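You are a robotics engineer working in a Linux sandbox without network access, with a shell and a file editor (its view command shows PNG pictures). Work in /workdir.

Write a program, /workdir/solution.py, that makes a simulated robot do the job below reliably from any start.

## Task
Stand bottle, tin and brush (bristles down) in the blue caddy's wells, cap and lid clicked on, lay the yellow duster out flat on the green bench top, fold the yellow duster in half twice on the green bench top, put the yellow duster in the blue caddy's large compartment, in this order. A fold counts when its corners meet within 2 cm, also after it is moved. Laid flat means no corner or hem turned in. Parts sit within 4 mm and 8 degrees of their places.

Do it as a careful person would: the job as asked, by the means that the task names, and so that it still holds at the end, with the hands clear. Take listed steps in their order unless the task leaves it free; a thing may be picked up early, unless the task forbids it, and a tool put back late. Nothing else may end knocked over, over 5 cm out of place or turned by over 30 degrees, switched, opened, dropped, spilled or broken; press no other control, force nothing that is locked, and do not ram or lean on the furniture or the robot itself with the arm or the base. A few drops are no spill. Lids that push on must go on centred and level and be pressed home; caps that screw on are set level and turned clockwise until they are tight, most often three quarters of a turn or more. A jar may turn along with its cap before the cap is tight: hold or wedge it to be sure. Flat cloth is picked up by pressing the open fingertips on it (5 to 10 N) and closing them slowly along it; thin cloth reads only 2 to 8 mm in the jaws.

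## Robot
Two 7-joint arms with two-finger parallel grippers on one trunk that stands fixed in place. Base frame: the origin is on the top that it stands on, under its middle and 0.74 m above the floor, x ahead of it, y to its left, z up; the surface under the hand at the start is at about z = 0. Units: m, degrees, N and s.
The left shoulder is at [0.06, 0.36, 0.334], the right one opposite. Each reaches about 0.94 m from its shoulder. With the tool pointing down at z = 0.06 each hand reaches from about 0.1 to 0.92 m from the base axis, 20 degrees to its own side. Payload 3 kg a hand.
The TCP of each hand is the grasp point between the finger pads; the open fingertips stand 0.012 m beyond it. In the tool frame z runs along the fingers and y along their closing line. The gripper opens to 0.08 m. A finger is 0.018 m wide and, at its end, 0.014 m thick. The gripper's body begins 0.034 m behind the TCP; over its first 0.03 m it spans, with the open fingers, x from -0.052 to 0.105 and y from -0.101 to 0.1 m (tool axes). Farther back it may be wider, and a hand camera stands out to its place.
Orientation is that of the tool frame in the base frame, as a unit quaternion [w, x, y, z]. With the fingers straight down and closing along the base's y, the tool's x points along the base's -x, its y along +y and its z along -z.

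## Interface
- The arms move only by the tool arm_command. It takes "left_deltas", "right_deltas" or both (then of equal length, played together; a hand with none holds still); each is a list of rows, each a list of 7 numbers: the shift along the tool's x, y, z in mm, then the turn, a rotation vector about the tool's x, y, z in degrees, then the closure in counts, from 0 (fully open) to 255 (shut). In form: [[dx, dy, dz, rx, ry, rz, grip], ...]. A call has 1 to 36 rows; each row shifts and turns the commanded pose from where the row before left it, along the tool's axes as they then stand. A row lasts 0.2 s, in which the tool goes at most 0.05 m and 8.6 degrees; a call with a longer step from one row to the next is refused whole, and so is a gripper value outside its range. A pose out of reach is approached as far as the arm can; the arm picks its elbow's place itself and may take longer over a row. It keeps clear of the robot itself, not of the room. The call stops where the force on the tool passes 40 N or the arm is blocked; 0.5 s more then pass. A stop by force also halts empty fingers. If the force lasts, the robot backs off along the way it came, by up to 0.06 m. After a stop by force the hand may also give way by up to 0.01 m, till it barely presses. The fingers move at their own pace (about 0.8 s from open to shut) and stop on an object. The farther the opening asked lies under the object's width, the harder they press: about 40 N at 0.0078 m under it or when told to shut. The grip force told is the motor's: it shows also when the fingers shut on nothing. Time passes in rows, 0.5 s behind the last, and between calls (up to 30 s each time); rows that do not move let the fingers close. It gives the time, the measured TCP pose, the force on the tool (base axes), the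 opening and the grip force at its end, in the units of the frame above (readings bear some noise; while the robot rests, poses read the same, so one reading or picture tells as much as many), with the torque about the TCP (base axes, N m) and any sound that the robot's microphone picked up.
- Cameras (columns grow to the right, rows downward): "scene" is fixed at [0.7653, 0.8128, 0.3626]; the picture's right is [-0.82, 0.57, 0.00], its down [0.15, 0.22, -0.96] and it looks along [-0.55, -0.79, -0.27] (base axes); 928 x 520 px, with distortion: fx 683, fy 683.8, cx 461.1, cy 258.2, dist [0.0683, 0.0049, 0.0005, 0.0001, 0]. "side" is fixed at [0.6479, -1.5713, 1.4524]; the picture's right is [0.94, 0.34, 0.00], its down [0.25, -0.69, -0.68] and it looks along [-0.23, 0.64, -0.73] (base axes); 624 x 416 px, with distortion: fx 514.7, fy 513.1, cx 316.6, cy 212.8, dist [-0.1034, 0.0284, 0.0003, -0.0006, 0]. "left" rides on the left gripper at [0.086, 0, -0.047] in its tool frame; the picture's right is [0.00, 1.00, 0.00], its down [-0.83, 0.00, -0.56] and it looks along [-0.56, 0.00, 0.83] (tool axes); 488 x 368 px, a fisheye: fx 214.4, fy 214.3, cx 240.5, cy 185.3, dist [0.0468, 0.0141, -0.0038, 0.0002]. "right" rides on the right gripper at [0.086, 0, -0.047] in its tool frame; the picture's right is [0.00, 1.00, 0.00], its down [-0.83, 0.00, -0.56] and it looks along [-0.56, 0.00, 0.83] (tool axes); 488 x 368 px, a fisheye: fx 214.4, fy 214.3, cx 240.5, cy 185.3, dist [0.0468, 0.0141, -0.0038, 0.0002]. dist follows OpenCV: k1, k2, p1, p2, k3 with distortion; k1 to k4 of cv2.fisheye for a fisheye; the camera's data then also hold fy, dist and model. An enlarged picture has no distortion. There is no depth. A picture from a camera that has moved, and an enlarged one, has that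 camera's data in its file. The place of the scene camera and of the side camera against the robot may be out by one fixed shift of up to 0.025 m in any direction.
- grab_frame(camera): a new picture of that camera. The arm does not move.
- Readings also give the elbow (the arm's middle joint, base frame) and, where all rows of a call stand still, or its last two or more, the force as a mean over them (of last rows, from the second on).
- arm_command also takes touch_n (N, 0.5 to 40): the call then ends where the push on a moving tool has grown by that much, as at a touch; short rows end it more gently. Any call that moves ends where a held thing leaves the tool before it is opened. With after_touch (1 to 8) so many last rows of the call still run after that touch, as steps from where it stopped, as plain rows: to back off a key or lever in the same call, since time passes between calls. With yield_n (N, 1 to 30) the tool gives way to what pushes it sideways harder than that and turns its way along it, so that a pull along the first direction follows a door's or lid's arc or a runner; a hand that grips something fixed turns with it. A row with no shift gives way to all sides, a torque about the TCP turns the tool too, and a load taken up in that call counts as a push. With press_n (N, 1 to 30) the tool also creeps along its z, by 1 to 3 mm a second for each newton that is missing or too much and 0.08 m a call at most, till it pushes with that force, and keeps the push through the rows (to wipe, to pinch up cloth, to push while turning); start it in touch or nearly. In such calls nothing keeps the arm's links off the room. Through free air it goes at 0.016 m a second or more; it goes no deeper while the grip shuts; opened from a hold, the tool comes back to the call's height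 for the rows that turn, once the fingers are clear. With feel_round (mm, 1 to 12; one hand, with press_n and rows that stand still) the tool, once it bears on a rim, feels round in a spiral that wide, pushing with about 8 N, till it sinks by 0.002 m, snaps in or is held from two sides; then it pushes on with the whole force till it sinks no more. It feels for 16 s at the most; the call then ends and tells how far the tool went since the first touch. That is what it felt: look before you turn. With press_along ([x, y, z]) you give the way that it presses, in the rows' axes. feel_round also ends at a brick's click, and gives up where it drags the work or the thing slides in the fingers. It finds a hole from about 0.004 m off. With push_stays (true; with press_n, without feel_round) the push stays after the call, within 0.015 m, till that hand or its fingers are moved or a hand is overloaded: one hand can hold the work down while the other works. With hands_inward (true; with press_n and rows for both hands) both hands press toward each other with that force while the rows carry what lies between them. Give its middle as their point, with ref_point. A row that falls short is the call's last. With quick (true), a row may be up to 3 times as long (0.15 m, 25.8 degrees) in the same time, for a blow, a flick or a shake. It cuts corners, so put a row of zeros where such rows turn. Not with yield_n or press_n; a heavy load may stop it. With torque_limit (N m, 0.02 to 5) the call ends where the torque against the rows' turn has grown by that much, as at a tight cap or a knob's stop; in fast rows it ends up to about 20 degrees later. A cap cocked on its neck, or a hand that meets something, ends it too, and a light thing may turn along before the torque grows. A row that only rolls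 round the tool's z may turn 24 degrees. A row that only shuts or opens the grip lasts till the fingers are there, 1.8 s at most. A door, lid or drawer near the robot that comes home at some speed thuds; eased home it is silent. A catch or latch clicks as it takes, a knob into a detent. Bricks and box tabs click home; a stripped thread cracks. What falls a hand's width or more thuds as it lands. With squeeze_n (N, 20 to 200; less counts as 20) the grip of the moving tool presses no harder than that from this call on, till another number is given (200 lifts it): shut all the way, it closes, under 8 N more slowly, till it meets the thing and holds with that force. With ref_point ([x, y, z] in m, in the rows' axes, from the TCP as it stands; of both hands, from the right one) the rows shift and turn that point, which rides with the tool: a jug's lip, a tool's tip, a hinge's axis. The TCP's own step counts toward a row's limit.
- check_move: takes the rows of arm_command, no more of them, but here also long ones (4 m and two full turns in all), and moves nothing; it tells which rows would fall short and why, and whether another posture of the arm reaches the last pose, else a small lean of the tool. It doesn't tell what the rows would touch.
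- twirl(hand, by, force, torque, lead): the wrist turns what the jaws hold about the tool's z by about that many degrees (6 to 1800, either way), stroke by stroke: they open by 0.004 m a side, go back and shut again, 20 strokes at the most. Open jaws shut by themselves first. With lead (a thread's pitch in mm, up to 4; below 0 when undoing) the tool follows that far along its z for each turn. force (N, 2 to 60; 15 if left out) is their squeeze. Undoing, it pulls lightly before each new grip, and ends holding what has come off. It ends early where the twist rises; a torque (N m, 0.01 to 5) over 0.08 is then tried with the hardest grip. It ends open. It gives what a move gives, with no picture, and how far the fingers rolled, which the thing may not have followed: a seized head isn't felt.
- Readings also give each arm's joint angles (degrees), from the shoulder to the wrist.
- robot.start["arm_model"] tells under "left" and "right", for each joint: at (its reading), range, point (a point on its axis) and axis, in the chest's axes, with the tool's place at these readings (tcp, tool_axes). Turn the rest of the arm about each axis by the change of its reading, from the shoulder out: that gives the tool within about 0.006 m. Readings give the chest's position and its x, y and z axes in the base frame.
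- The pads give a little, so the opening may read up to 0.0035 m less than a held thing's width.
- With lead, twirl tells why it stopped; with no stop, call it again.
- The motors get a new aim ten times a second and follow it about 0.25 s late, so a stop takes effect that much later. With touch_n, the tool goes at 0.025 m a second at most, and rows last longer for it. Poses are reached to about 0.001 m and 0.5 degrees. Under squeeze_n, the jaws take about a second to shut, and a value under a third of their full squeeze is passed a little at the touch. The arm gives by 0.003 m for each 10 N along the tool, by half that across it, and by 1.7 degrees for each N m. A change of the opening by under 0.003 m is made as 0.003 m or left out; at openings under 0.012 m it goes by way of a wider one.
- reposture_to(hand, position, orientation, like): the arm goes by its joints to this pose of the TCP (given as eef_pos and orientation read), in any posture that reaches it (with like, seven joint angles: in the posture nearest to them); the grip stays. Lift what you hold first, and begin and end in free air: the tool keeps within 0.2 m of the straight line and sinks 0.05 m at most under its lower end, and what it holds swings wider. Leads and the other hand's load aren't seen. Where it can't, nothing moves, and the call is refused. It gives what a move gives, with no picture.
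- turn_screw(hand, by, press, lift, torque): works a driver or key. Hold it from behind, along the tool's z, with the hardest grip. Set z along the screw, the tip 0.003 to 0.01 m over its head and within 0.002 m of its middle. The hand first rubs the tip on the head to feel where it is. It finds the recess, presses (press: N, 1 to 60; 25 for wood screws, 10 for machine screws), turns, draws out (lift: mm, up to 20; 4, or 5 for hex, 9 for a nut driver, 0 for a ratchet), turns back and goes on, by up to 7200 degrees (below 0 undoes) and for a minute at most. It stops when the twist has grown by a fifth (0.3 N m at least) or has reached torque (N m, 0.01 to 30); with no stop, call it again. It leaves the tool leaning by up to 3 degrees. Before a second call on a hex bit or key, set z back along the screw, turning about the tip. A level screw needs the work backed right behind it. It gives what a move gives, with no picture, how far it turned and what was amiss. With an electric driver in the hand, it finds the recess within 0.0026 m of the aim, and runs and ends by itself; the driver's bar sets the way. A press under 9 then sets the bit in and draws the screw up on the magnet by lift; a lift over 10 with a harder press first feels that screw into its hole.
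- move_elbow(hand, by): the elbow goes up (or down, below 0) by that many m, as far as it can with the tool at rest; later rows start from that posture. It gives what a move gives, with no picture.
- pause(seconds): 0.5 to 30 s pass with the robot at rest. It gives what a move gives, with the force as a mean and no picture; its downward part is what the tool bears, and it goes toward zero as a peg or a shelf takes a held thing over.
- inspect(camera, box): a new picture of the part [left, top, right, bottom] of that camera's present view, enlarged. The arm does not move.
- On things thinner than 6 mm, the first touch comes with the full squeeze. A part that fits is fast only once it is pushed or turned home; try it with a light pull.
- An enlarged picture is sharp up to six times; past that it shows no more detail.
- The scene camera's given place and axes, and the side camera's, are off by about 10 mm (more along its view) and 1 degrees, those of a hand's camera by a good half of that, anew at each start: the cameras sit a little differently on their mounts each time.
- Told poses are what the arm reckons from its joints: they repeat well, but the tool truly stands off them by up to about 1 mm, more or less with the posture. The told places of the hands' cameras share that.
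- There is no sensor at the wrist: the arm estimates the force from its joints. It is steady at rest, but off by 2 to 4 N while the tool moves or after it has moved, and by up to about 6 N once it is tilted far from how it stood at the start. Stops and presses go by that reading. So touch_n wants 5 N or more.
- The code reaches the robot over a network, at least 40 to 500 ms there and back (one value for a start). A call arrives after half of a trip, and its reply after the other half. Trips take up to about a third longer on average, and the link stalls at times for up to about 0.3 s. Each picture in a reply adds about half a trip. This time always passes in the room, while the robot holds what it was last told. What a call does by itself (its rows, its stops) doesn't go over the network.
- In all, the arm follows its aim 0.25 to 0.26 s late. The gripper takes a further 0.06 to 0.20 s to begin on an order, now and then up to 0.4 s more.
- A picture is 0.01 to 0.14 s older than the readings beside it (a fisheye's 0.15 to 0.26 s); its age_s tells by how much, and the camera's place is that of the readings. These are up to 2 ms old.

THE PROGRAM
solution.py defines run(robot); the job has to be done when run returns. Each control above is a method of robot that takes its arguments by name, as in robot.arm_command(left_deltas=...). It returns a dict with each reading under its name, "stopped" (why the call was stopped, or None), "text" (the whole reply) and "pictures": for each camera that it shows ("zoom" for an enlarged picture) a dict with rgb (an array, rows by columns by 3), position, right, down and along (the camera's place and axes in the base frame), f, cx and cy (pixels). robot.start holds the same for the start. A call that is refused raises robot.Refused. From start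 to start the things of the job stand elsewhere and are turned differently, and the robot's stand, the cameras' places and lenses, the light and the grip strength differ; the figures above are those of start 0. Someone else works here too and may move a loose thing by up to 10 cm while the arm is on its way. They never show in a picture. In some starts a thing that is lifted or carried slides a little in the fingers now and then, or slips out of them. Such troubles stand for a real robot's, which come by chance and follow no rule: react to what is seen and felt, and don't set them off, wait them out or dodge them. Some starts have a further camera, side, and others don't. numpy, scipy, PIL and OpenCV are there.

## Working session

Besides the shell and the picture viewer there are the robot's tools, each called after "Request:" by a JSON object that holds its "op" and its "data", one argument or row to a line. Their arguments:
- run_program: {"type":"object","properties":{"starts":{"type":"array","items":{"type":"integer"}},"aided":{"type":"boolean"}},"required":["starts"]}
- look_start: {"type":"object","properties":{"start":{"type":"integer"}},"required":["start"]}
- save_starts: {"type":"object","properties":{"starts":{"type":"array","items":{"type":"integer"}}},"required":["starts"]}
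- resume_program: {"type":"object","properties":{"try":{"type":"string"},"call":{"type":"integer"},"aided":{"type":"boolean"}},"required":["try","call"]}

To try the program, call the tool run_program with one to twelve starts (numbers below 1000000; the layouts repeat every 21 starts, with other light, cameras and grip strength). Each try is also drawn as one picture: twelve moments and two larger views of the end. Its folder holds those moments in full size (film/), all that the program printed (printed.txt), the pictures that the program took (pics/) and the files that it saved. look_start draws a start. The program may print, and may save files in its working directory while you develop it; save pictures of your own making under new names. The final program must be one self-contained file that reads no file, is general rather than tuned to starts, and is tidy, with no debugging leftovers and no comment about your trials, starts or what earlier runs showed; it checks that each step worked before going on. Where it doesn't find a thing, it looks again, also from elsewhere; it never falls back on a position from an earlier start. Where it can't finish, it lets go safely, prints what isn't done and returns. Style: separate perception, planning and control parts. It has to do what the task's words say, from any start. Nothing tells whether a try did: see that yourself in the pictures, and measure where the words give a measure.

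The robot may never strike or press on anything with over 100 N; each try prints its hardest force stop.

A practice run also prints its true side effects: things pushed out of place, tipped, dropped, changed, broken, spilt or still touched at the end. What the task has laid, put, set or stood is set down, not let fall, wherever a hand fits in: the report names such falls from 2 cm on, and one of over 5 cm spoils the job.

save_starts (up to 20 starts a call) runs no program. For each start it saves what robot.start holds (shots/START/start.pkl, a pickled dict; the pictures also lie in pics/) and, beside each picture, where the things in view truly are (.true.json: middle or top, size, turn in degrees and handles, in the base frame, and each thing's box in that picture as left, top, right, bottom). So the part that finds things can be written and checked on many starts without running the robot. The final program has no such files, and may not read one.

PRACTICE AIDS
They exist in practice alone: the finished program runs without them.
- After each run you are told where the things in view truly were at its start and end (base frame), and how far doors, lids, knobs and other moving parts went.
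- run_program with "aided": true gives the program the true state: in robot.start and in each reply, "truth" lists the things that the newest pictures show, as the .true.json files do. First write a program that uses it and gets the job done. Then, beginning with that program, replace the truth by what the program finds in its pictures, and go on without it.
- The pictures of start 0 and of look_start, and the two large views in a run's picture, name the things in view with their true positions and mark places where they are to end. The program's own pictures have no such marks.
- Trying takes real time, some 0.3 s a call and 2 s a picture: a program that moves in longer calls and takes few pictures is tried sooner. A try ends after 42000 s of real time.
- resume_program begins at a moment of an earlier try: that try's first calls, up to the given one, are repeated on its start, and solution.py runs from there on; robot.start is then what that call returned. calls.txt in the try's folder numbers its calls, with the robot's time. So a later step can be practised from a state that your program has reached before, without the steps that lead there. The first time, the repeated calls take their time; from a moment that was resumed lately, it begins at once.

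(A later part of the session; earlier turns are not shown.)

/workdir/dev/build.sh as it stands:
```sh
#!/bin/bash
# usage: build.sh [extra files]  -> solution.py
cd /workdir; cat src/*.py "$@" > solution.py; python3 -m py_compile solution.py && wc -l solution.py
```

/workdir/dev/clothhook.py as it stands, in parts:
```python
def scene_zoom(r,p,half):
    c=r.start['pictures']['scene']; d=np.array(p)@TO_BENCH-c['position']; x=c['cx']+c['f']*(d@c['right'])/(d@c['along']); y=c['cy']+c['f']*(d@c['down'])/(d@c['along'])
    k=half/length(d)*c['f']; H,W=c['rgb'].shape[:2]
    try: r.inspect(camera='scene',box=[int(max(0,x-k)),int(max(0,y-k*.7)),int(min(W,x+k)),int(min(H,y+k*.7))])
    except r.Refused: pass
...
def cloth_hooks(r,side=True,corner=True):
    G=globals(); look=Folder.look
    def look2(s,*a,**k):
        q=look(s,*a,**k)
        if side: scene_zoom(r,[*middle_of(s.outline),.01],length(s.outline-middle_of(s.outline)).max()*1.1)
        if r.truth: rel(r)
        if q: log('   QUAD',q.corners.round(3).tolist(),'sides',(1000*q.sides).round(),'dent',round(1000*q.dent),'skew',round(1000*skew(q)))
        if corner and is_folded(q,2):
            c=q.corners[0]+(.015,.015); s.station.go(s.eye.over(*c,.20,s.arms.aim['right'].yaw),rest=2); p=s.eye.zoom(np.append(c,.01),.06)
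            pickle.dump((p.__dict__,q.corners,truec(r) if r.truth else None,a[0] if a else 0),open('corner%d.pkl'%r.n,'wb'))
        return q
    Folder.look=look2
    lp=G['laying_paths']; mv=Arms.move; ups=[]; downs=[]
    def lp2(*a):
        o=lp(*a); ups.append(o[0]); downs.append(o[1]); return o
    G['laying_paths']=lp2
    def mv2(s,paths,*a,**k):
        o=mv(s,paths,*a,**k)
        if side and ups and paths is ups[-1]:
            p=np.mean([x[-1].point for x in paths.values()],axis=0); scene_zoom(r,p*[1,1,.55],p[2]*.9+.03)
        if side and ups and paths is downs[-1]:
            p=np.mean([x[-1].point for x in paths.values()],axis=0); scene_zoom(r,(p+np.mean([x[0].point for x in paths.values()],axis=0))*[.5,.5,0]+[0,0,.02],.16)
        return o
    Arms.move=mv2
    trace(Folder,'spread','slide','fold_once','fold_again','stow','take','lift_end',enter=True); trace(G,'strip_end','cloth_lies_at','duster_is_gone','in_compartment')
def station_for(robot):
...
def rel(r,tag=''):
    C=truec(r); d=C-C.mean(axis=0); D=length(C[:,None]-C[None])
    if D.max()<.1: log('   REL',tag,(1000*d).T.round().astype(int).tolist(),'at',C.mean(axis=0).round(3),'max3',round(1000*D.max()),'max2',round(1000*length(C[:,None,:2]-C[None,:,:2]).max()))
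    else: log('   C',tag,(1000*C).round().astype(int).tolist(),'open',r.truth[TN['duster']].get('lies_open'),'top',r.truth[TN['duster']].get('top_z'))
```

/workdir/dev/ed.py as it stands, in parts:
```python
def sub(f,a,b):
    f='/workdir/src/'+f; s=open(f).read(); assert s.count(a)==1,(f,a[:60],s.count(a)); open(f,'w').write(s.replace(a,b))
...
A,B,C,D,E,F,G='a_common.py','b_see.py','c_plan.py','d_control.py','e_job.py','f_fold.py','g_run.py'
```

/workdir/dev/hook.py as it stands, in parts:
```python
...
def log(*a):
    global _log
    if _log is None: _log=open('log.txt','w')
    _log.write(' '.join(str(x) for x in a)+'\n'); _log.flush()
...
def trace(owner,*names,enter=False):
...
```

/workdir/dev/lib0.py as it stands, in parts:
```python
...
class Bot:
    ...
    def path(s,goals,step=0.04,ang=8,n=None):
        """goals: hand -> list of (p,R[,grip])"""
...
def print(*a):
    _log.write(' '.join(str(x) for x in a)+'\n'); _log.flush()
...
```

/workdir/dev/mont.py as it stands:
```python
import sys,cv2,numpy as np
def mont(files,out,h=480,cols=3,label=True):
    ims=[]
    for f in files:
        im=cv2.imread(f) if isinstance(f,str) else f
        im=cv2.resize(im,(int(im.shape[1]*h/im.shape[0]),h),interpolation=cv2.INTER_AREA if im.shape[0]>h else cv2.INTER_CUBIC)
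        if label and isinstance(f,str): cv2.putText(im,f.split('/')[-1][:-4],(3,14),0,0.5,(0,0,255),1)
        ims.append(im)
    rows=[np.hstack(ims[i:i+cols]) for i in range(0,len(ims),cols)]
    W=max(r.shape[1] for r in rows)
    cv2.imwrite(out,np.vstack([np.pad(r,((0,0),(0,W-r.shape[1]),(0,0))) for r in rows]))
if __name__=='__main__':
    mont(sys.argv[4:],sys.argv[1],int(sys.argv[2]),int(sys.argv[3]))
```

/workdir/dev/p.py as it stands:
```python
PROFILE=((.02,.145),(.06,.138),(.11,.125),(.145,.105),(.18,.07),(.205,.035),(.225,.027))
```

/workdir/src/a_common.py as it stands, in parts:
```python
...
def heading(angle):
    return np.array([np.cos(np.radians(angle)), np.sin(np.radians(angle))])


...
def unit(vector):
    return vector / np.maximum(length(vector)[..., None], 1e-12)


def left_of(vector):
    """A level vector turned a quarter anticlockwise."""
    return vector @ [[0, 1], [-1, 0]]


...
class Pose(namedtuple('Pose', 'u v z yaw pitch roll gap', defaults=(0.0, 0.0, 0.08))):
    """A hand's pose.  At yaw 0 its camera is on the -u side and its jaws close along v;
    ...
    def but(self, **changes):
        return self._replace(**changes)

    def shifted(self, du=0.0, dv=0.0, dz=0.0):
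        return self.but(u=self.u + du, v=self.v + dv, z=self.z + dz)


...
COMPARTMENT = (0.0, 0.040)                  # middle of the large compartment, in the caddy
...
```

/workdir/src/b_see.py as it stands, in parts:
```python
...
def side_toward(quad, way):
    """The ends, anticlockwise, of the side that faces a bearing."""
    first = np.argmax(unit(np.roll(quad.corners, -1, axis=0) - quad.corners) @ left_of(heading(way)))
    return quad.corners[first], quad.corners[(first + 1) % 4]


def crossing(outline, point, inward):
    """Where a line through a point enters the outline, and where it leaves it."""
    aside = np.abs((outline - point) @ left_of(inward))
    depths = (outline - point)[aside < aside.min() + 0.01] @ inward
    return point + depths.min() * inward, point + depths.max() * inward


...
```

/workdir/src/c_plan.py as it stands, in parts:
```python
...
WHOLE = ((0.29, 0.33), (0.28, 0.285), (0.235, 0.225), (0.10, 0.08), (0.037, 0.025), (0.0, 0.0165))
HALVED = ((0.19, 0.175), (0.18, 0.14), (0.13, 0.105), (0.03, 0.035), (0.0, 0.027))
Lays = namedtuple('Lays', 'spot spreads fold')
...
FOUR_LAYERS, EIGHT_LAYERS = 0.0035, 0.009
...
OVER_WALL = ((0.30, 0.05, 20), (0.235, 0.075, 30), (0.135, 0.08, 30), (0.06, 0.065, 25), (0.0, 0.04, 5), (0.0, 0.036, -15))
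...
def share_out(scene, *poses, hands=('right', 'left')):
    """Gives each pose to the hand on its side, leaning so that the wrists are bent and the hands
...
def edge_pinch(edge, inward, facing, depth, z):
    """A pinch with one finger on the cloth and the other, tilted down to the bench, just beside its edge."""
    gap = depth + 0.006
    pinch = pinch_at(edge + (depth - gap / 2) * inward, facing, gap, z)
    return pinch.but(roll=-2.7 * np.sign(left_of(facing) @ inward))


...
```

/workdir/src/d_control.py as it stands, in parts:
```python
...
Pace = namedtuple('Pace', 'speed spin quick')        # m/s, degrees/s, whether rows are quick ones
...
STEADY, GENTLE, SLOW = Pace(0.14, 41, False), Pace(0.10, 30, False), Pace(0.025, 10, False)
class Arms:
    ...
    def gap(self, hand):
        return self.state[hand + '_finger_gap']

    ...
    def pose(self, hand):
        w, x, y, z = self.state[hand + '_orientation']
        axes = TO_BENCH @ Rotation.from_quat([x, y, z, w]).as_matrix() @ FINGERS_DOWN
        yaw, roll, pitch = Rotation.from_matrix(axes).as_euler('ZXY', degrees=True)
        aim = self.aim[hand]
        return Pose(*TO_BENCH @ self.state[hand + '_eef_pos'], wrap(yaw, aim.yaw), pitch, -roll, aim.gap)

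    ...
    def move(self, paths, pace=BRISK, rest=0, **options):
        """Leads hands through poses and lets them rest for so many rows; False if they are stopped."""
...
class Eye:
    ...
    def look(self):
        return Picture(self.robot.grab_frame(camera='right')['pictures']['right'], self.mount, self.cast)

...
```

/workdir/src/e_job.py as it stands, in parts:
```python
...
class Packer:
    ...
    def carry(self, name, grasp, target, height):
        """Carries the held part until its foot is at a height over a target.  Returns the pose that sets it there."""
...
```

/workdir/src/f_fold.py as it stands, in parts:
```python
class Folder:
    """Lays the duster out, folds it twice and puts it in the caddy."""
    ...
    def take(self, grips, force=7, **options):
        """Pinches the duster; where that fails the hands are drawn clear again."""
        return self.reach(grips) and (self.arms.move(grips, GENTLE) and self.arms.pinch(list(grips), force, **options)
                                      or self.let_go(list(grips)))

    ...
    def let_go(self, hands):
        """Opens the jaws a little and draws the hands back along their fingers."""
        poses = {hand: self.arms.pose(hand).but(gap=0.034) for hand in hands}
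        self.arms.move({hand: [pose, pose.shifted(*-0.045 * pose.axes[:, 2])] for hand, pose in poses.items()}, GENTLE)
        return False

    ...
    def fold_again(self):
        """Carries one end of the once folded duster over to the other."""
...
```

View /workdir/my/m.png

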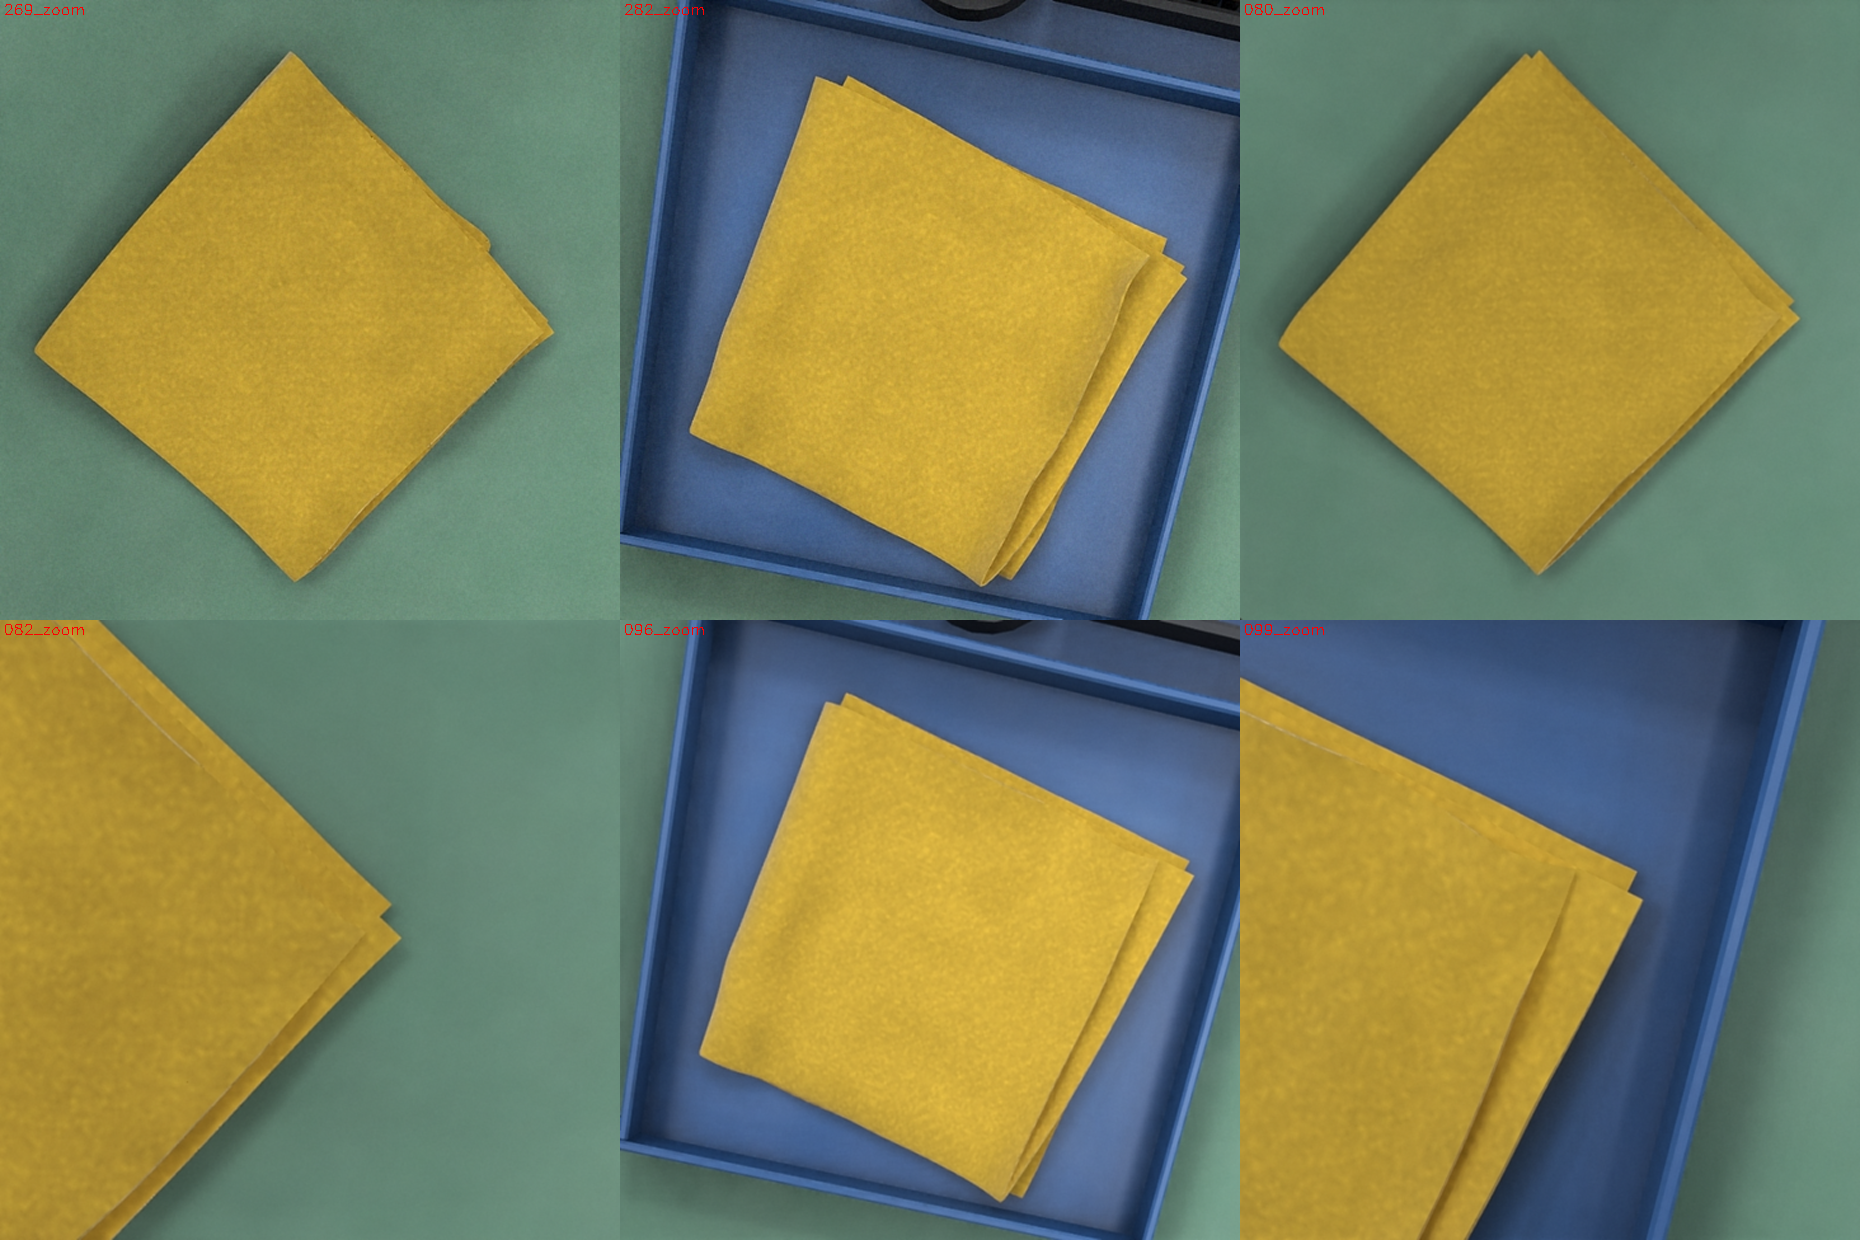

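```bash
cd /workdir; cat dev/ed.py; python3 - <<'EOF'
import sys; sys.path.insert(0,'dev')
from ed import *
sub(C,"HALVED = ((0.19, 0.175), (0.18, 0.14), (0.13, 0.105), (0.03, 0.035), (0.0, 0.027))",
"HALVED = ((0.245, 0.17), (0.235, 0.156), (0.165, 0.137), (0.115, 0.124), (0.08, 0.104), (0.045, 0.07), (0.02, 0.035), (0.0, 0.027))")
EOF
cat > dev/x35.py <<'EOF'
def run(robot):
    "resumed after fold 1 or fold 2: stow variants"
    try:
        r,st=station_for(robot); f=Folder(st); A=f.arms; sc=st.scene
        if FOLD2:
            trace(Folder,'take','lift_end',enter=True); f.fold_again()
        quad=f.look(.009); rel(r,'bench'); log('   HERE',r.n)
        hems,closed=side_toward(quad,0); inward=left_of(unit(closed-hems))
        edge,_=crossing(f.outline,closed-OFF*unit(closed-hems),inward)
        p=edge_pinch(edge,inward,closed-hems,DEPTH,0.009); p=p.but(roll=p.roll*ROLL/2.7)
        f.take(share_out(sc,p),8,sweep=inward,holds=HOLDS); rel(r,'shut %.4f'%A.gap('right'))
        held=A.pose('right'); scene_zoom(r,held.point,.06)
        OVER_WALL_=PATH; caddy=sc.caddy
        way,end=heading(caddy.yaw),caddy.carry([COMPARTMENT[0]+0.060,COMPARTMENT[1]+0.066-OFF,0])[:2]
        yaw=np.clip(held.yaw,caddy.yaw+84,caddy.yaw+92)
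        A.move({'right':held.shifted(*0.004*way).but(z=0.03)},GENTLE)
        for i,(short,z,roll) in enumerate(PATH):
            A.move({'right':Pose(*(end-short*way),z,yaw,5,roll,held.gap)},Pace(SPEED,40,False)); rel(r,'%.3f %.4f'%(short,A.gap('right')))
            if i in SHOTS: scene_zoom(r,A.pose('right').point*[1,1,.5]-[.05,.03,0],.11)
        f.let_go(['right']); rel(r,'end')
        f.look(0.012,caddy.carry([*COMPARTMENT,0])[:2])
    except Exception: log(traceback.format_exc()); print('crash')
EOF
cat > dev/p0.py <<'EOF'
FOLD2=False; OFF=.034; DEPTH=.032; ROLL=2.7; HOLDS=(EIGHT_LAYERS,FOUR_LAYERS); PATH=OVER_WALL; SPEED=.1; SHOTS=(1,3)
EOF
cat > dev/v.sh <<'EOF'
#!/bin/bash
# build a stow variant: v.sh "PYTHON"
cd /workdir; echo "$1" > dev/p.py; bash dev/build.sh dev/hook.py dev/clothhook.py dev/p0.py dev/p.py ${2:-dev/x35.py}
EOF
cat > dev/vs.sh <<'EOF'
#!/bin/bash
cd /workdir; d=$(ls -d runs/* | tail -1); echo $d $(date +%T); grep -E "^   C |REL|QUAD|STOP|Error|HERE|line" $d/log.txt | cut -c1-140
EOF
bash dev/v.sh "FOLD2=True"; tail -5 runs/077_start4/calls.txt | cut -c1-100
```

```text
def sub(f,a,b):
    f='/workdir/src/'+f; s=open(f).read(); assert s.count(a)==1,(f,a[:60],s.count(a)); open(f,'w').write(s.replace(a,b))
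def between(f,a,b,new):
    f='/workdir/src/'+f; s=open(f).read(); i=s.index(a); j=s.index(b,i) if b else len(s); open(f,'w').write(s[:i]+new+s[j:])
A,B,C,D,E,F,G='a_common.py','b_see.py','c_plan.py','d_control.py','e_job.py','f_fold.py','g_run.py'
1742 solution.py
216 330.3 s arm_command
217 332.8 s arm_command
218 334.4 s reposture_to
219 334.6 s grab_frame
220 334.9 s inspect
```

Request:
{"op": "resume_program", "data": {
  "try": "077_start4",
  "call": 218,
  "aided": true
}}

```text
start 4: the program ran to its end; ended at 398 s after 43 calls; force stops 0; side effects: none; picture: runs/078_start4/film.png
truly, at the start (base frame, m): spray bottle middle [0.025, 0.18, 0.051], turned 133.0 degrees; polish tin middle [0.111, 0.212, 0.025], turned 133.0 degrees; grille brush middle [0.219, 0.311, 0.025], turned 133.0 degrees; teal cap middle [0.081, 0.135, 0.02], turned 133.0 degrees; red lid middle [0.17, 0.267, 0.014], turned 133.0 degrees; yellow duster middle [0.354, -0.015, 0.019], its own corners [[0.332, -0.123, 0.001], [0.287, -0.022, 0.001], [0.302, -0.011, 0.013], [0.46, -0.025, 0.001]], 25% lying open; green bench top top [0.248, -0.177, 0.0], turned 135.0 degrees; blue caddy's large compartment top [0.636, -0.24, 0.004], turned 135.0 degrees; blue caddy middle [0.608, -0.269, 0.013], turned 135.0 degrees
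truly, at the end (base frame, m): spray bottle middle [0.59, -0.396, 0.047], turned 137.0 degrees; polish tin middle [0.546, -0.352, 0.021], turned 2.0 degrees; grille brush middle [0.491, -0.299, 0.021], turned 136.0 degrees; teal cap middle [0.59, -0.396, 0.084], turned 147.0 degrees; red lid middle [0.546, -0.352, 0.037], turned 11.0 degrees; yellow duster middle [0.641, -0.237, 0.008], its own corners [[0.549, -0.226, 0.011], [0.54, -0.212, 0.01], [0.546, -0.204, 0.006], [0.546, -0.219, 0.007]], 27% lying open; green bench top top [0.248, -0.177, 0.0], turned 135.0 degrees; blue caddy's large compartment top [0.637, -0.241, 0.004], turned 135.0 degrees; blue caddy middle [0.609, -0.27, 0.013], turned 135.0 degrees; care kit board middle [0.134, 0.233, 0.004], turned 133.0 degrees
```

```bash
cd /workdir; bash dev/vs.sh; python3 dev/mont.py my/m.png 500 3 $(ls runs/078*/pics/*zoom.png | tail -6)
```

```text
runs/078_start4 13:40:11
   REL bench [[5, -3, -7, 6], [-2, -3, 7, -1], [2, 1, -3, -2]] at [0.169 0.232 0.005] max3 16 max2 16
   HERE 24
   REL shut 0.0130 [[4, -3, -7, 6], [-3, -3, 6, -1], [3, 1, -2, -2]] at [0.171 0.233 0.004] max3 15 max2 15
   REL 0.300 0.0123 [[6, -5, -5, 4], [-4, -1, 8, -3], [2, 1, -3, -2]] at [0.244 0.244 0.005] max3 17 max2 16
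   REL 0.235 0.0123 [[7, -4, -7, 4], [-3, -2, 8, -3], [2, 1, -3, -2]] at [0.335 0.234 0.005] max3 18 max2 17
   REL 0.135 0.0123 [[7, -5, -7, 4], [-4, -1, 8, -3], [2, 1, -3, -2]] at [0.425 0.237 0.005] max3 19 max2 18
   REL 0.060 0.0123 [[4, -3, -4, 3], [-6, 0, 8, -2], [-3, 7, 4, -7]] at [0.514 0.234 0.029] max3 18 max2 16
   REL 0.000 0.0123 [[10, -6, -7, 4], [-5, -1, 8, -2], [3, 2, -2, -1]] at [0.537 0.234 0.008] max3 22 max2 21
   REL 0.000 0.0123 [[10, -6, -7, 4], [-5, -1, 8, -2], [3, 2, -2, -1]] at [0.537 0.234 0.008] max3 22 max2 21
   REL end [[10, -6, -7, 3], [-5, -1, 8, -2], [3, 2, -2, -1]] at [0.538 0.233 0.008] max3 23 max2 22
```

View /workdir/my/m.png

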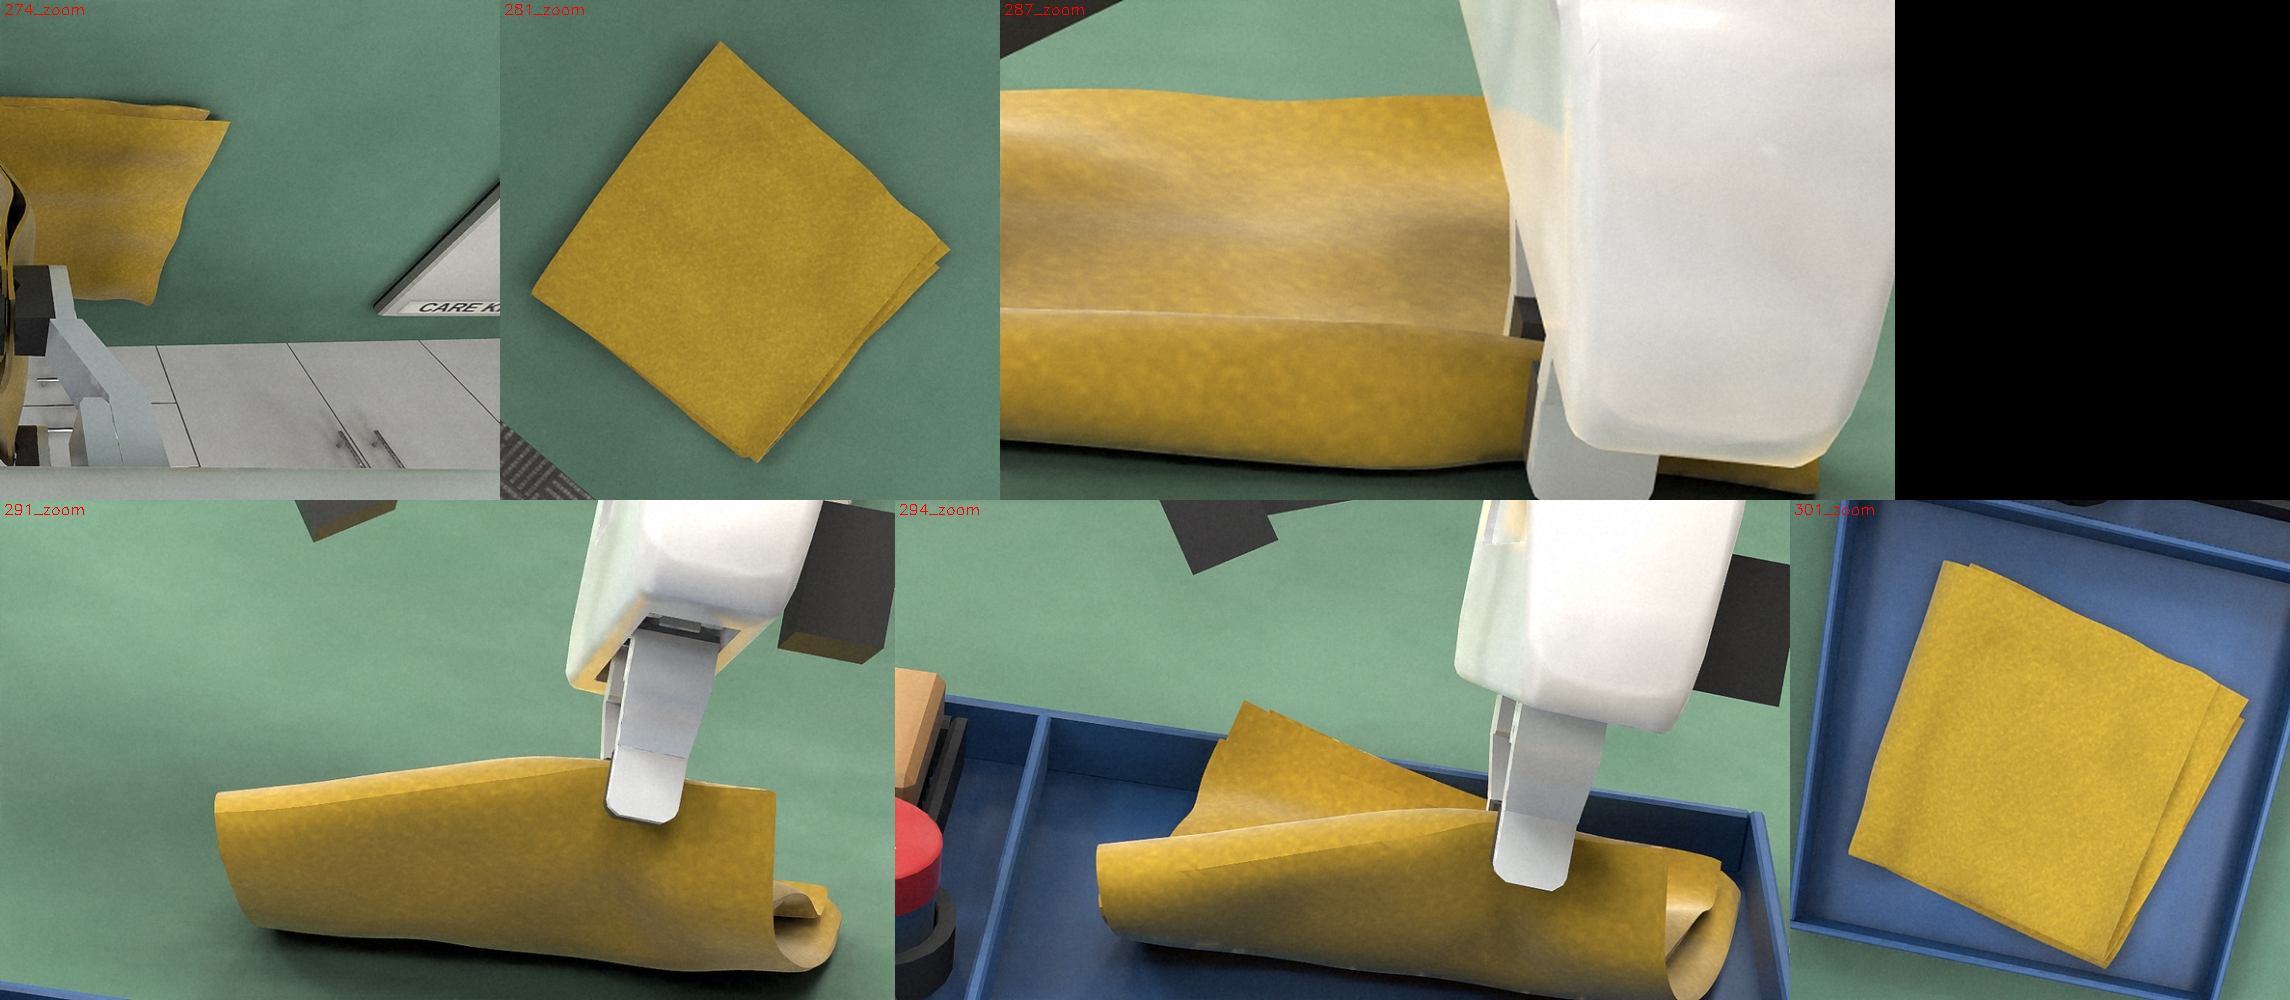

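```bash
cd /workdir; sed -n 238,244p runs/078_start4/calls.txt | cut -c1-60; bash dev/v.sh "OFF=.115"
```

```text
238 366.7 s arm_command
239 369.4 s arm_command
240 374.0 s reposture_to
241 374.2 s grab_frame
242 374.5 s inspect
243 376.7 s arm_command
244 376.9 s grab_frame
1742 solution.py
```

Request:
{"op": "resume_program", "data": {
  "try": "078_start4",
  "call": 240,
  "aided": true
}}

```text
start 4: the program ran to its end; ended at 406 s after 26 calls; force stops 0; side effects: none; picture: runs/079_start4/film.png
truly, at the start (base frame, m): spray bottle middle [0.025, 0.18, 0.051], turned 133.0 degrees; polish tin middle [0.111, 0.212, 0.025], turned 133.0 degrees; grille brush middle [0.219, 0.311, 0.025], turned 133.0 degrees; teal cap middle [0.081, 0.135, 0.02], turned 133.0 degrees; red lid middle [0.17, 0.267, 0.014], turned 133.0 degrees; yellow duster middle [0.354, -0.015, 0.019], its own corners [[0.332, -0.123, 0.001], [0.287, -0.022, 0.001], [0.302, -0.011, 0.013], [0.46, -0.025, 0.001]], 25% lying open; green bench top top [0.248, -0.177, 0.0], turned 135.0 degrees; blue caddy's large compartment top [0.636, -0.24, 0.004], turned 135.0 degrees; blue caddy middle [0.608, -0.269, 0.013], turned 135.0 degrees
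truly, at the end (base frame, m): spray bottle middle [0.592, -0.398, 0.047], turned 138.0 degrees; polish tin middle [0.548, -0.355, 0.021], turned 3.0 degrees; grille brush middle [0.493, -0.303, 0.021], turned 136.0 degrees; teal cap middle [0.592, -0.398, 0.084], turned 148.0 degrees; red lid middle [0.548, -0.355, 0.037], turned 12.0 degrees; yellow duster middle [0.377, 0.048, 0.004], its own corners [[0.283, 0.034, 0.007], [0.276, 0.045, 0.006], [0.279, 0.053, 0.002], [0.284, 0.039, 0.002]], 26% lying open; green bench top top [0.248, -0.177, 0.0], turned 135.0 degrees; blue caddy's large compartment top [0.638, -0.244, 0.004], turned 136.0 degrees; care kit board middle [0.134, 0.233, 0.004], turned 133.0 degrees
```

```bash
cd /workdir; bash dev/vs.sh; python3 dev/mont.py my/m.png 400 4 $(ls runs/079*/pics/*zoom.png | tail -4)
```

```text
runs/079_start4 13:47:57
   REL bench [[5, -3, -7, 6], [-2, -3, 7, -1], [2, 1, -3, -2]] at [0.169 0.232 0.005] max3 16 max2 16
   HERE 3
     STOP stopped in row 7 (right hand): the held thing left the tool; the commanded pose is now the measured 
     STOP stopped in row 1 (right hand): the held thing left the tool; the commanded pose is now the measured 
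   REL shut 0.0343 [[6, -4, -8, 6], [-4, -2, 6, 0], [3, 2, -2, -2]] at [0.168 0.229 0.004] max3 18 max2 17
   REL 0.300 0.0343 [[8, -5, -8, 5], [-4, -2, 6, 0], [3, 2, -2, -2]] at [0.168 0.229 0.004] max3 20 max2 19
   REL 0.235 0.0343 [[8, -5, -8, 5], [-4, -2, 6, 0], [3, 2, -2, -2]] at [0.168 0.229 0.004] max3 20 max2 19
   REL 0.135 0.0343 [[8, -5, -8, 5], [-4, -2, 6, 0], [3, 2, -2, -2]] at [0.168 0.229 0.004] max3 20 max2 19
   REL 0.060 0.0343 [[8, -5, -8, 5], [-4, -2, 6, 0], [3, 2, -2, -2]] at [0.168 0.229 0.004] max3 20 max2 19
   REL 0.000 0.0343 [[8, -5, -8, 5], [-4, -2, 6, 0], [3, 2, -2, -2]] at [0.168 0.229 0.004] max3 20 max2 19
   REL 0.000 0.0343 [[8, -5, -8, 5], [-4, -2, 6, 0], [3, 2, -2, -2]] at [0.168 0.229 0.004] max3 20 max2 19
   REL end [[8, -5, -8, 5], [-4, -2, 6, 0], [3, 2, -2, -2]] at [0.168 0.229 0.004] max3 20 max2 19
```

View /workdir/my/m.png

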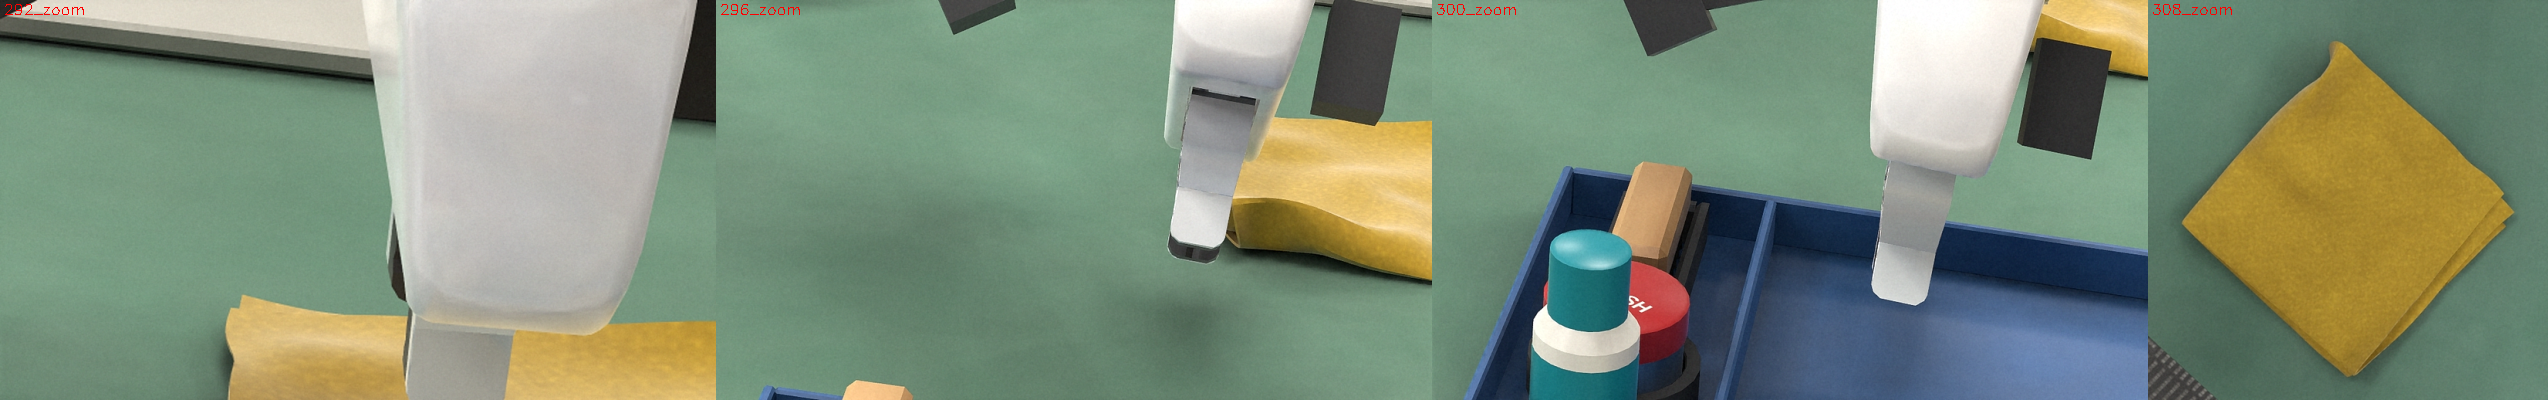

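```bash
cd /workdir; grep -E "^  #|STOP" runs/079_start4/log.txt | sed -n 4,14p | cut -c1-140; grep -E "^  #|STOP" runs/078_start4/log.txt | sed -n '/#2[5-9] /p;/#3[0-2] /p' | cut -c1-140;  grep -E "^  #|STOP" runs/078_start4/log.txt | sed -n '/#[5-9] /p;/#1[0-2] /p' | cut -c1-140; grep "T duster" runs/078_start4/log.txt | head -9
```

```text
  #3 inspect
  #4 t378.4 w217 r [0.3025 0.2673 0.0603] [95.1  0.2 -2.6] F [ 2.  0. -1.] gap 0.0378 gf 0 q [ 51  20  -6 140  13  21 -17]
  #5 grab_frame
  #6 t379.8 w222 r [0.3028 0.2684 0.0212] [95.6 -0.  -2.5] F [ 1. -1.  0.] gap 0.0378 gf 0 q [ 49  27  -3 138  15  16 -19]
  #7 t382.1 w243 r [0.292  0.2681 0.0169] [95.6 -0.2 -2.9] F [ 1. -2.  2.] gap 0.0143 gf 1 q [ 49  28  -2 138  15  15 -18]
     STOP stopped in row 7 (right hand): the held thing left the tool; the commanded pose is now the measured 
  #8 t383.5 w259 r [0.2904 0.2675 0.0175] [95.6 -0.1 -2.9] F [ 1. -1. -1.] gap 0.0088 gf 1 q [ 49  27  -2 138  15  15 -18]
  #9 t384.9 w275 r [0.2885 0.2676 0.0183] [95.5 -0.2 -2.9] F [ 1.  0. -1.] gap 0.0044 gf 3 q [ 50  27  -2 138  15  15 -18]
     STOP stopped in row 1 (right hand): the held thing left the tool; the commanded pose is now the measured 
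  #10 t386.8 w289 r [0.2908 0.2672 0.0635] [95.5 -0.1 -2.9] F [ 0. -2. -2.] gap 0.0343 gf 0 q [ 51  20  -4 140  13  20 -16]
  #11 inspect
  #25 t376.7 w322 r [0.2962 0.348  0.0602] [95.6  0.3 -2.7] F [ 0. -2. -1.] gap 0.0378 gf 0 q [ 50  29  -5 124  11  28 -14]
  #26 grab_frame
  #27 t378.1 w328 r [0.2962 0.349  0.0214] [94.9  0.2 -2.8] F [-1. -1. -1.] gap 0.0378 gf 0 q [ 49  34  -4 122  12  24 -15]
  #28 t380.2 w347 r [0.2855 0.3493 0.0154] [94.8 -0.4 -2.7] F [ 4. -1.  8.] gap 0.0154 gf 2 q [ 50  35  -3 122  12  23 -14]
  #29 t381.6 w362 r [0.2828 0.3491 0.0156] [94.7 -0.2 -2.6] F [ 3. -0.  6.] gap 0.013 gf 8 q [ 50  35  -4 122  12  23 -13]
  #30 inspect
  #31 t382.8 w376 r [0.2857 0.3472 0.0273] [94.8  0.  -2.7] F [ 0. -0. -2.] gap 0.0123 gf 7 q [ 50  33  -4 123  12  24 -13]
  #32 t384.8 w392 r [0.3796 0.3108 0.0497] [92.4  4.8 20. ] F [-0.  1. -1.] gap 0.0123 gf 7 q [ 70  32 -29 128 -12  28   8]
  #5 t342.7 w142 l [0.099  0.5398 0.22  ] [-35.3  -0.2   0. ] F [ 1. -1.  0.] gap 0.0799 gf 0 q [-33 -21  42 154  21  44 -88]
  #5 t342.7 w142 r [0.273  0.3467 0.3269] [132.4  20.2  -0. ] F [ 0. -1.  0.] gap 0.0801 gf 0 q [ 44  12   8 102 -13  83 -32]
  #6 t344.6 w146 swing l [0.1005 0.5399 0.2195] [-35.3   0.   -0. ] F [2. 1. 1.] gap 0.0799 gf 0 q [  2 -16   5 155   2  41 -75]
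  #7 grab_frame
  #8 inspect
  #9 t348.1 w157 l [0.4559 0.3608 0.0603] [-89.7  -4.9   2.8] F [ 1. -0. -1.] gap 0.0418 gf 0 q [ 10  51  34  93 -28  49 -81]
  #9 t348.1 w157 r [0.4562 0.2458 0.0592] [89.8 -0.  -2.5] F [-0. -1. -1.] gap 0.042 gf 0 q [ 30  21  -4 139  11  21 -28]
  #10 grab_frame
  #11 t349.8 w165 l [0.4557 0.3589 0.0191] [-90.4  -4.9   2.6] F [ 1. -1.  0.] gap 0.0418 gf 0 q [  8  57  36  91 -36  48 -78]
  #11 t349.8 w165 r [0.4547 0.2461 0.0181] [89.9  0.1 -2.9] F [-2. -0. -2.] gap 0.042 gf 0 q [ 29  28  -2 137  12  17 -30]
  #12 t351.9 w182 l [0.4431 0.3577 0.0144] [-90.6  -4.8   2.5] F [ 5. -0.  9.] gap 0.0143 gf 0 q [  8  56  36  95 -36  45 -77]
  #12 t351.9 w182 r [0.4427 0.2478 0.0146] [89.8 -0.3 -2.8] F [ 2. -2.  7.] gap 0.0139 gf 0 q [ 30  28  -1 137  13  16 -28]
      T duster [[0.472, 0.231, 0.001], [0.462, 0.226, 0.001], [0.166, 0.237, 0.007], [0.179, 0.233, 0.008]] open 0.52 0.013
      T duster [[0.472, 0.231, 0.001], [0.462, 0.226, 0.001], [0.166, 0.237, 0.007], [0.179, 0.233, 0.008]] open 0.53 0.013
      T duster [[0.454, 0.229, 0.015], [0.449, 0.23, 0.02], [0.169, 0.24, 0.007], [0.182, 0.234, 0.009]] open 0.49 0.02
      T duster [[0.445, 0.227, 0.014], [0.445, 0.231, 0.02], [0.169, 0.24, 0.007], [0.182, 0.234, 0.009]] open 0.47 0.02
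      T duster [[0.439, 0.227, 0.015], [0.438, 0.229, 0.022], [0.169, 0.24, 0.007], [0.182, 0.234, 0.009]] open 0.47 0.022
      T duster [[0.41, 0.226, 0.057], [0.41, 0.229, 0.064], [0.162, 0.241, 0.007], [0.174, 0.235, 0.009]] open 0.43 0.064
      T duster [[0.411, 0.227, 0.057], [0.41, 0.229, 0.064], [0.162, 0.241, 0.007], [0.174, 0.235, 0.009]] open 0.43 0.064
      T duster [[0.265, 0.228, 0.095], [0.264, 0.23, 0.101], [0.162, 0.241, 0.007], [0.174, 0.235, 0.009]] open 0.29 0.101
      T duster [[0.192, 0.234, 0.027], [0.19, 0.235, 0.033], [0.16, 0.24, 0.005], [0.173, 0.233, 0.006]] open 0.26 0.033
```

```bash
cd /workdir; bash dev/v.sh "OFF=.115; HOLDS=(.009,0.)"
```

```text
1742 solution.py
```

Request:
{"op": "resume_program", "data": {
  "try": "079_start4",
  "call": 240,
  "aided": true
}}

```text
start 4: the program ran to its end; ended at 403 s after 24 calls; force stops 0; side effects: none; picture: runs/080_start4/film.png
truly, at the start (base frame, m): spray bottle middle [0.025, 0.18, 0.051], turned 133.0 degrees; polish tin middle [0.111, 0.212, 0.025], turned 133.0 degrees; grille brush middle [0.219, 0.311, 0.025], turned 133.0 degrees; teal cap middle [0.081, 0.135, 0.02], turned 133.0 degrees; red lid middle [0.17, 0.267, 0.014], turned 133.0 degrees; yellow duster middle [0.354, -0.015, 0.019], its own corners [[0.332, -0.123, 0.001], [0.287, -0.022, 0.001], [0.302, -0.011, 0.013], [0.46, -0.025, 0.001]], 25% lying open; green bench top top [0.248, -0.177, 0.0], turned 135.0 degrees; blue caddy's large compartment top [0.636, -0.24, 0.004], turned 135.0 degrees; blue caddy middle [0.608, -0.269, 0.013], turned 135.0 degrees
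truly, at the end (base frame, m): spray bottle middle [0.592, -0.398, 0.047], turned 136.0 degrees; polish tin middle [0.548, -0.355, 0.021], turned 3.0 degrees; grille brush middle [0.493, -0.303, 0.021], turned 137.0 degrees; teal cap middle [0.592, -0.398, 0.084], turned 146.0 degrees; red lid middle [0.548, -0.355, 0.037], turned 12.0 degrees; yellow duster middle [0.619, -0.258, 0.008], its own corners [[0.53, -0.278, 0.018], [0.522, -0.27, 0.019], [0.521, -0.264, 0.009], [0.523, -0.271, 0.008]], 26% lying open; green bench top top [0.248, -0.177, 0.0], turned 135.0 degrees; blue caddy's large compartment top [0.638, -0.244, 0.004], turned 136.0 degrees; blue caddy middle [0.611, -0.272, 0.013], turned 136.0 degrees; care kit board middle [0.134, 0.233, 0.004], turned 133.0 degrees
```

```bash
cd /workdir; bash dev/vs.sh; python3 dev/mont.py my/m.png 400 4 $(ls runs/080*/pics/*zoom.png | tail -4)
```

```text
runs/080_start4 13:53:34
   REL bench [[5, -3, -7, 6], [-2, -3, 7, -1], [2, 1, -3, -2]] at [0.169 0.232 0.005] max3 16 max2 16
   HERE 3
   REL shut 0.0040 [[8, -5, -8, 5], [-5, -2, 7, 0], [3, 2, -2, -2]] at [0.167 0.229 0.004] max3 20 max2 19
   REL 0.300 0.0037 [[9, -3, -8, 2], [-4, -3, 6, 1], [2, 2, -2, -2]] at [0.273 0.185 0.004] max3 20 max2 20
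   REL 0.235 0.0035 [[8, -4, -8, 4], [-2, -3, 5, 1], [3, 2, -2, -2]] at [0.359 0.174 0.004] max3 19 max2 18
   REL 0.135 0.0035 [[9, -3, -8, 2], [-2, -3, 4, 1], [4, 2, -3, -3]] at [0.46  0.171 0.004] max3 19 max2 18
   REL 0.060 0.0035 [[9, -1, -7, 0], [-2, -2, 2, 2], [3, 4, -3, -4]] at [0.534 0.176 0.028] max3 18 max2 17
   REL 0.000 0.0035 [[9, -2, -7, 0], [0, -1, 1, -1], [4, 6, -5, -6]] at [0.565 0.18  0.017] max3 18 max2 16
   REL 0.000 0.0035 [[10, -2, -7, 0], [-1, -1, 2, -1], [6, 6, -5, -6]] at [0.565 0.179 0.015] max3 20 max2 17
   REL end [[9, -2, -7, -1], [-1, -1, 3, -1], [4, 6, -5, -6]] at [0.562 0.179 0.014] max3 19 max2 17
```

View /workdir/my/m.png

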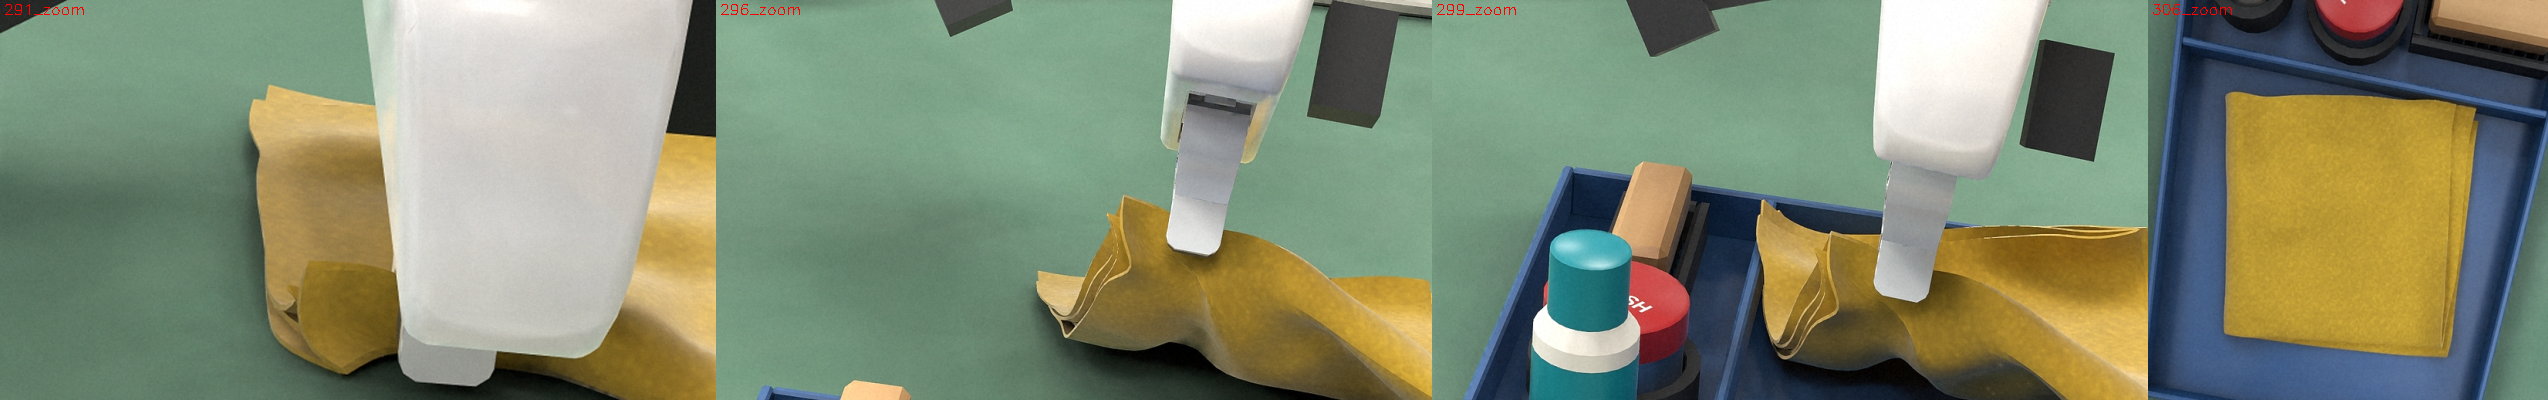

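```bash
cd /workdir
python3 - <<'EOF'
s=open('dev/x35.py').read()
s=s.replace("caddy.carry([COMPARTMENT[0]+0.060,COMPARTMENT[1]+0.066-OFF,0])","caddy.carry([COMPARTMENT[0]+0.060,COMPARTMENT[1]+0.72*(0.075-OFF),0])").replace("z,yaw,5,roll","z,yaw,PITCH,roll")
open('dev/x35.py','w').write(s)
EOF
echo "PITCH=20" >> dev/p0.py; bash dev/v.sh "OFF=.08; HOLDS=(0.,)"
```

```text
1743 solution.py
```

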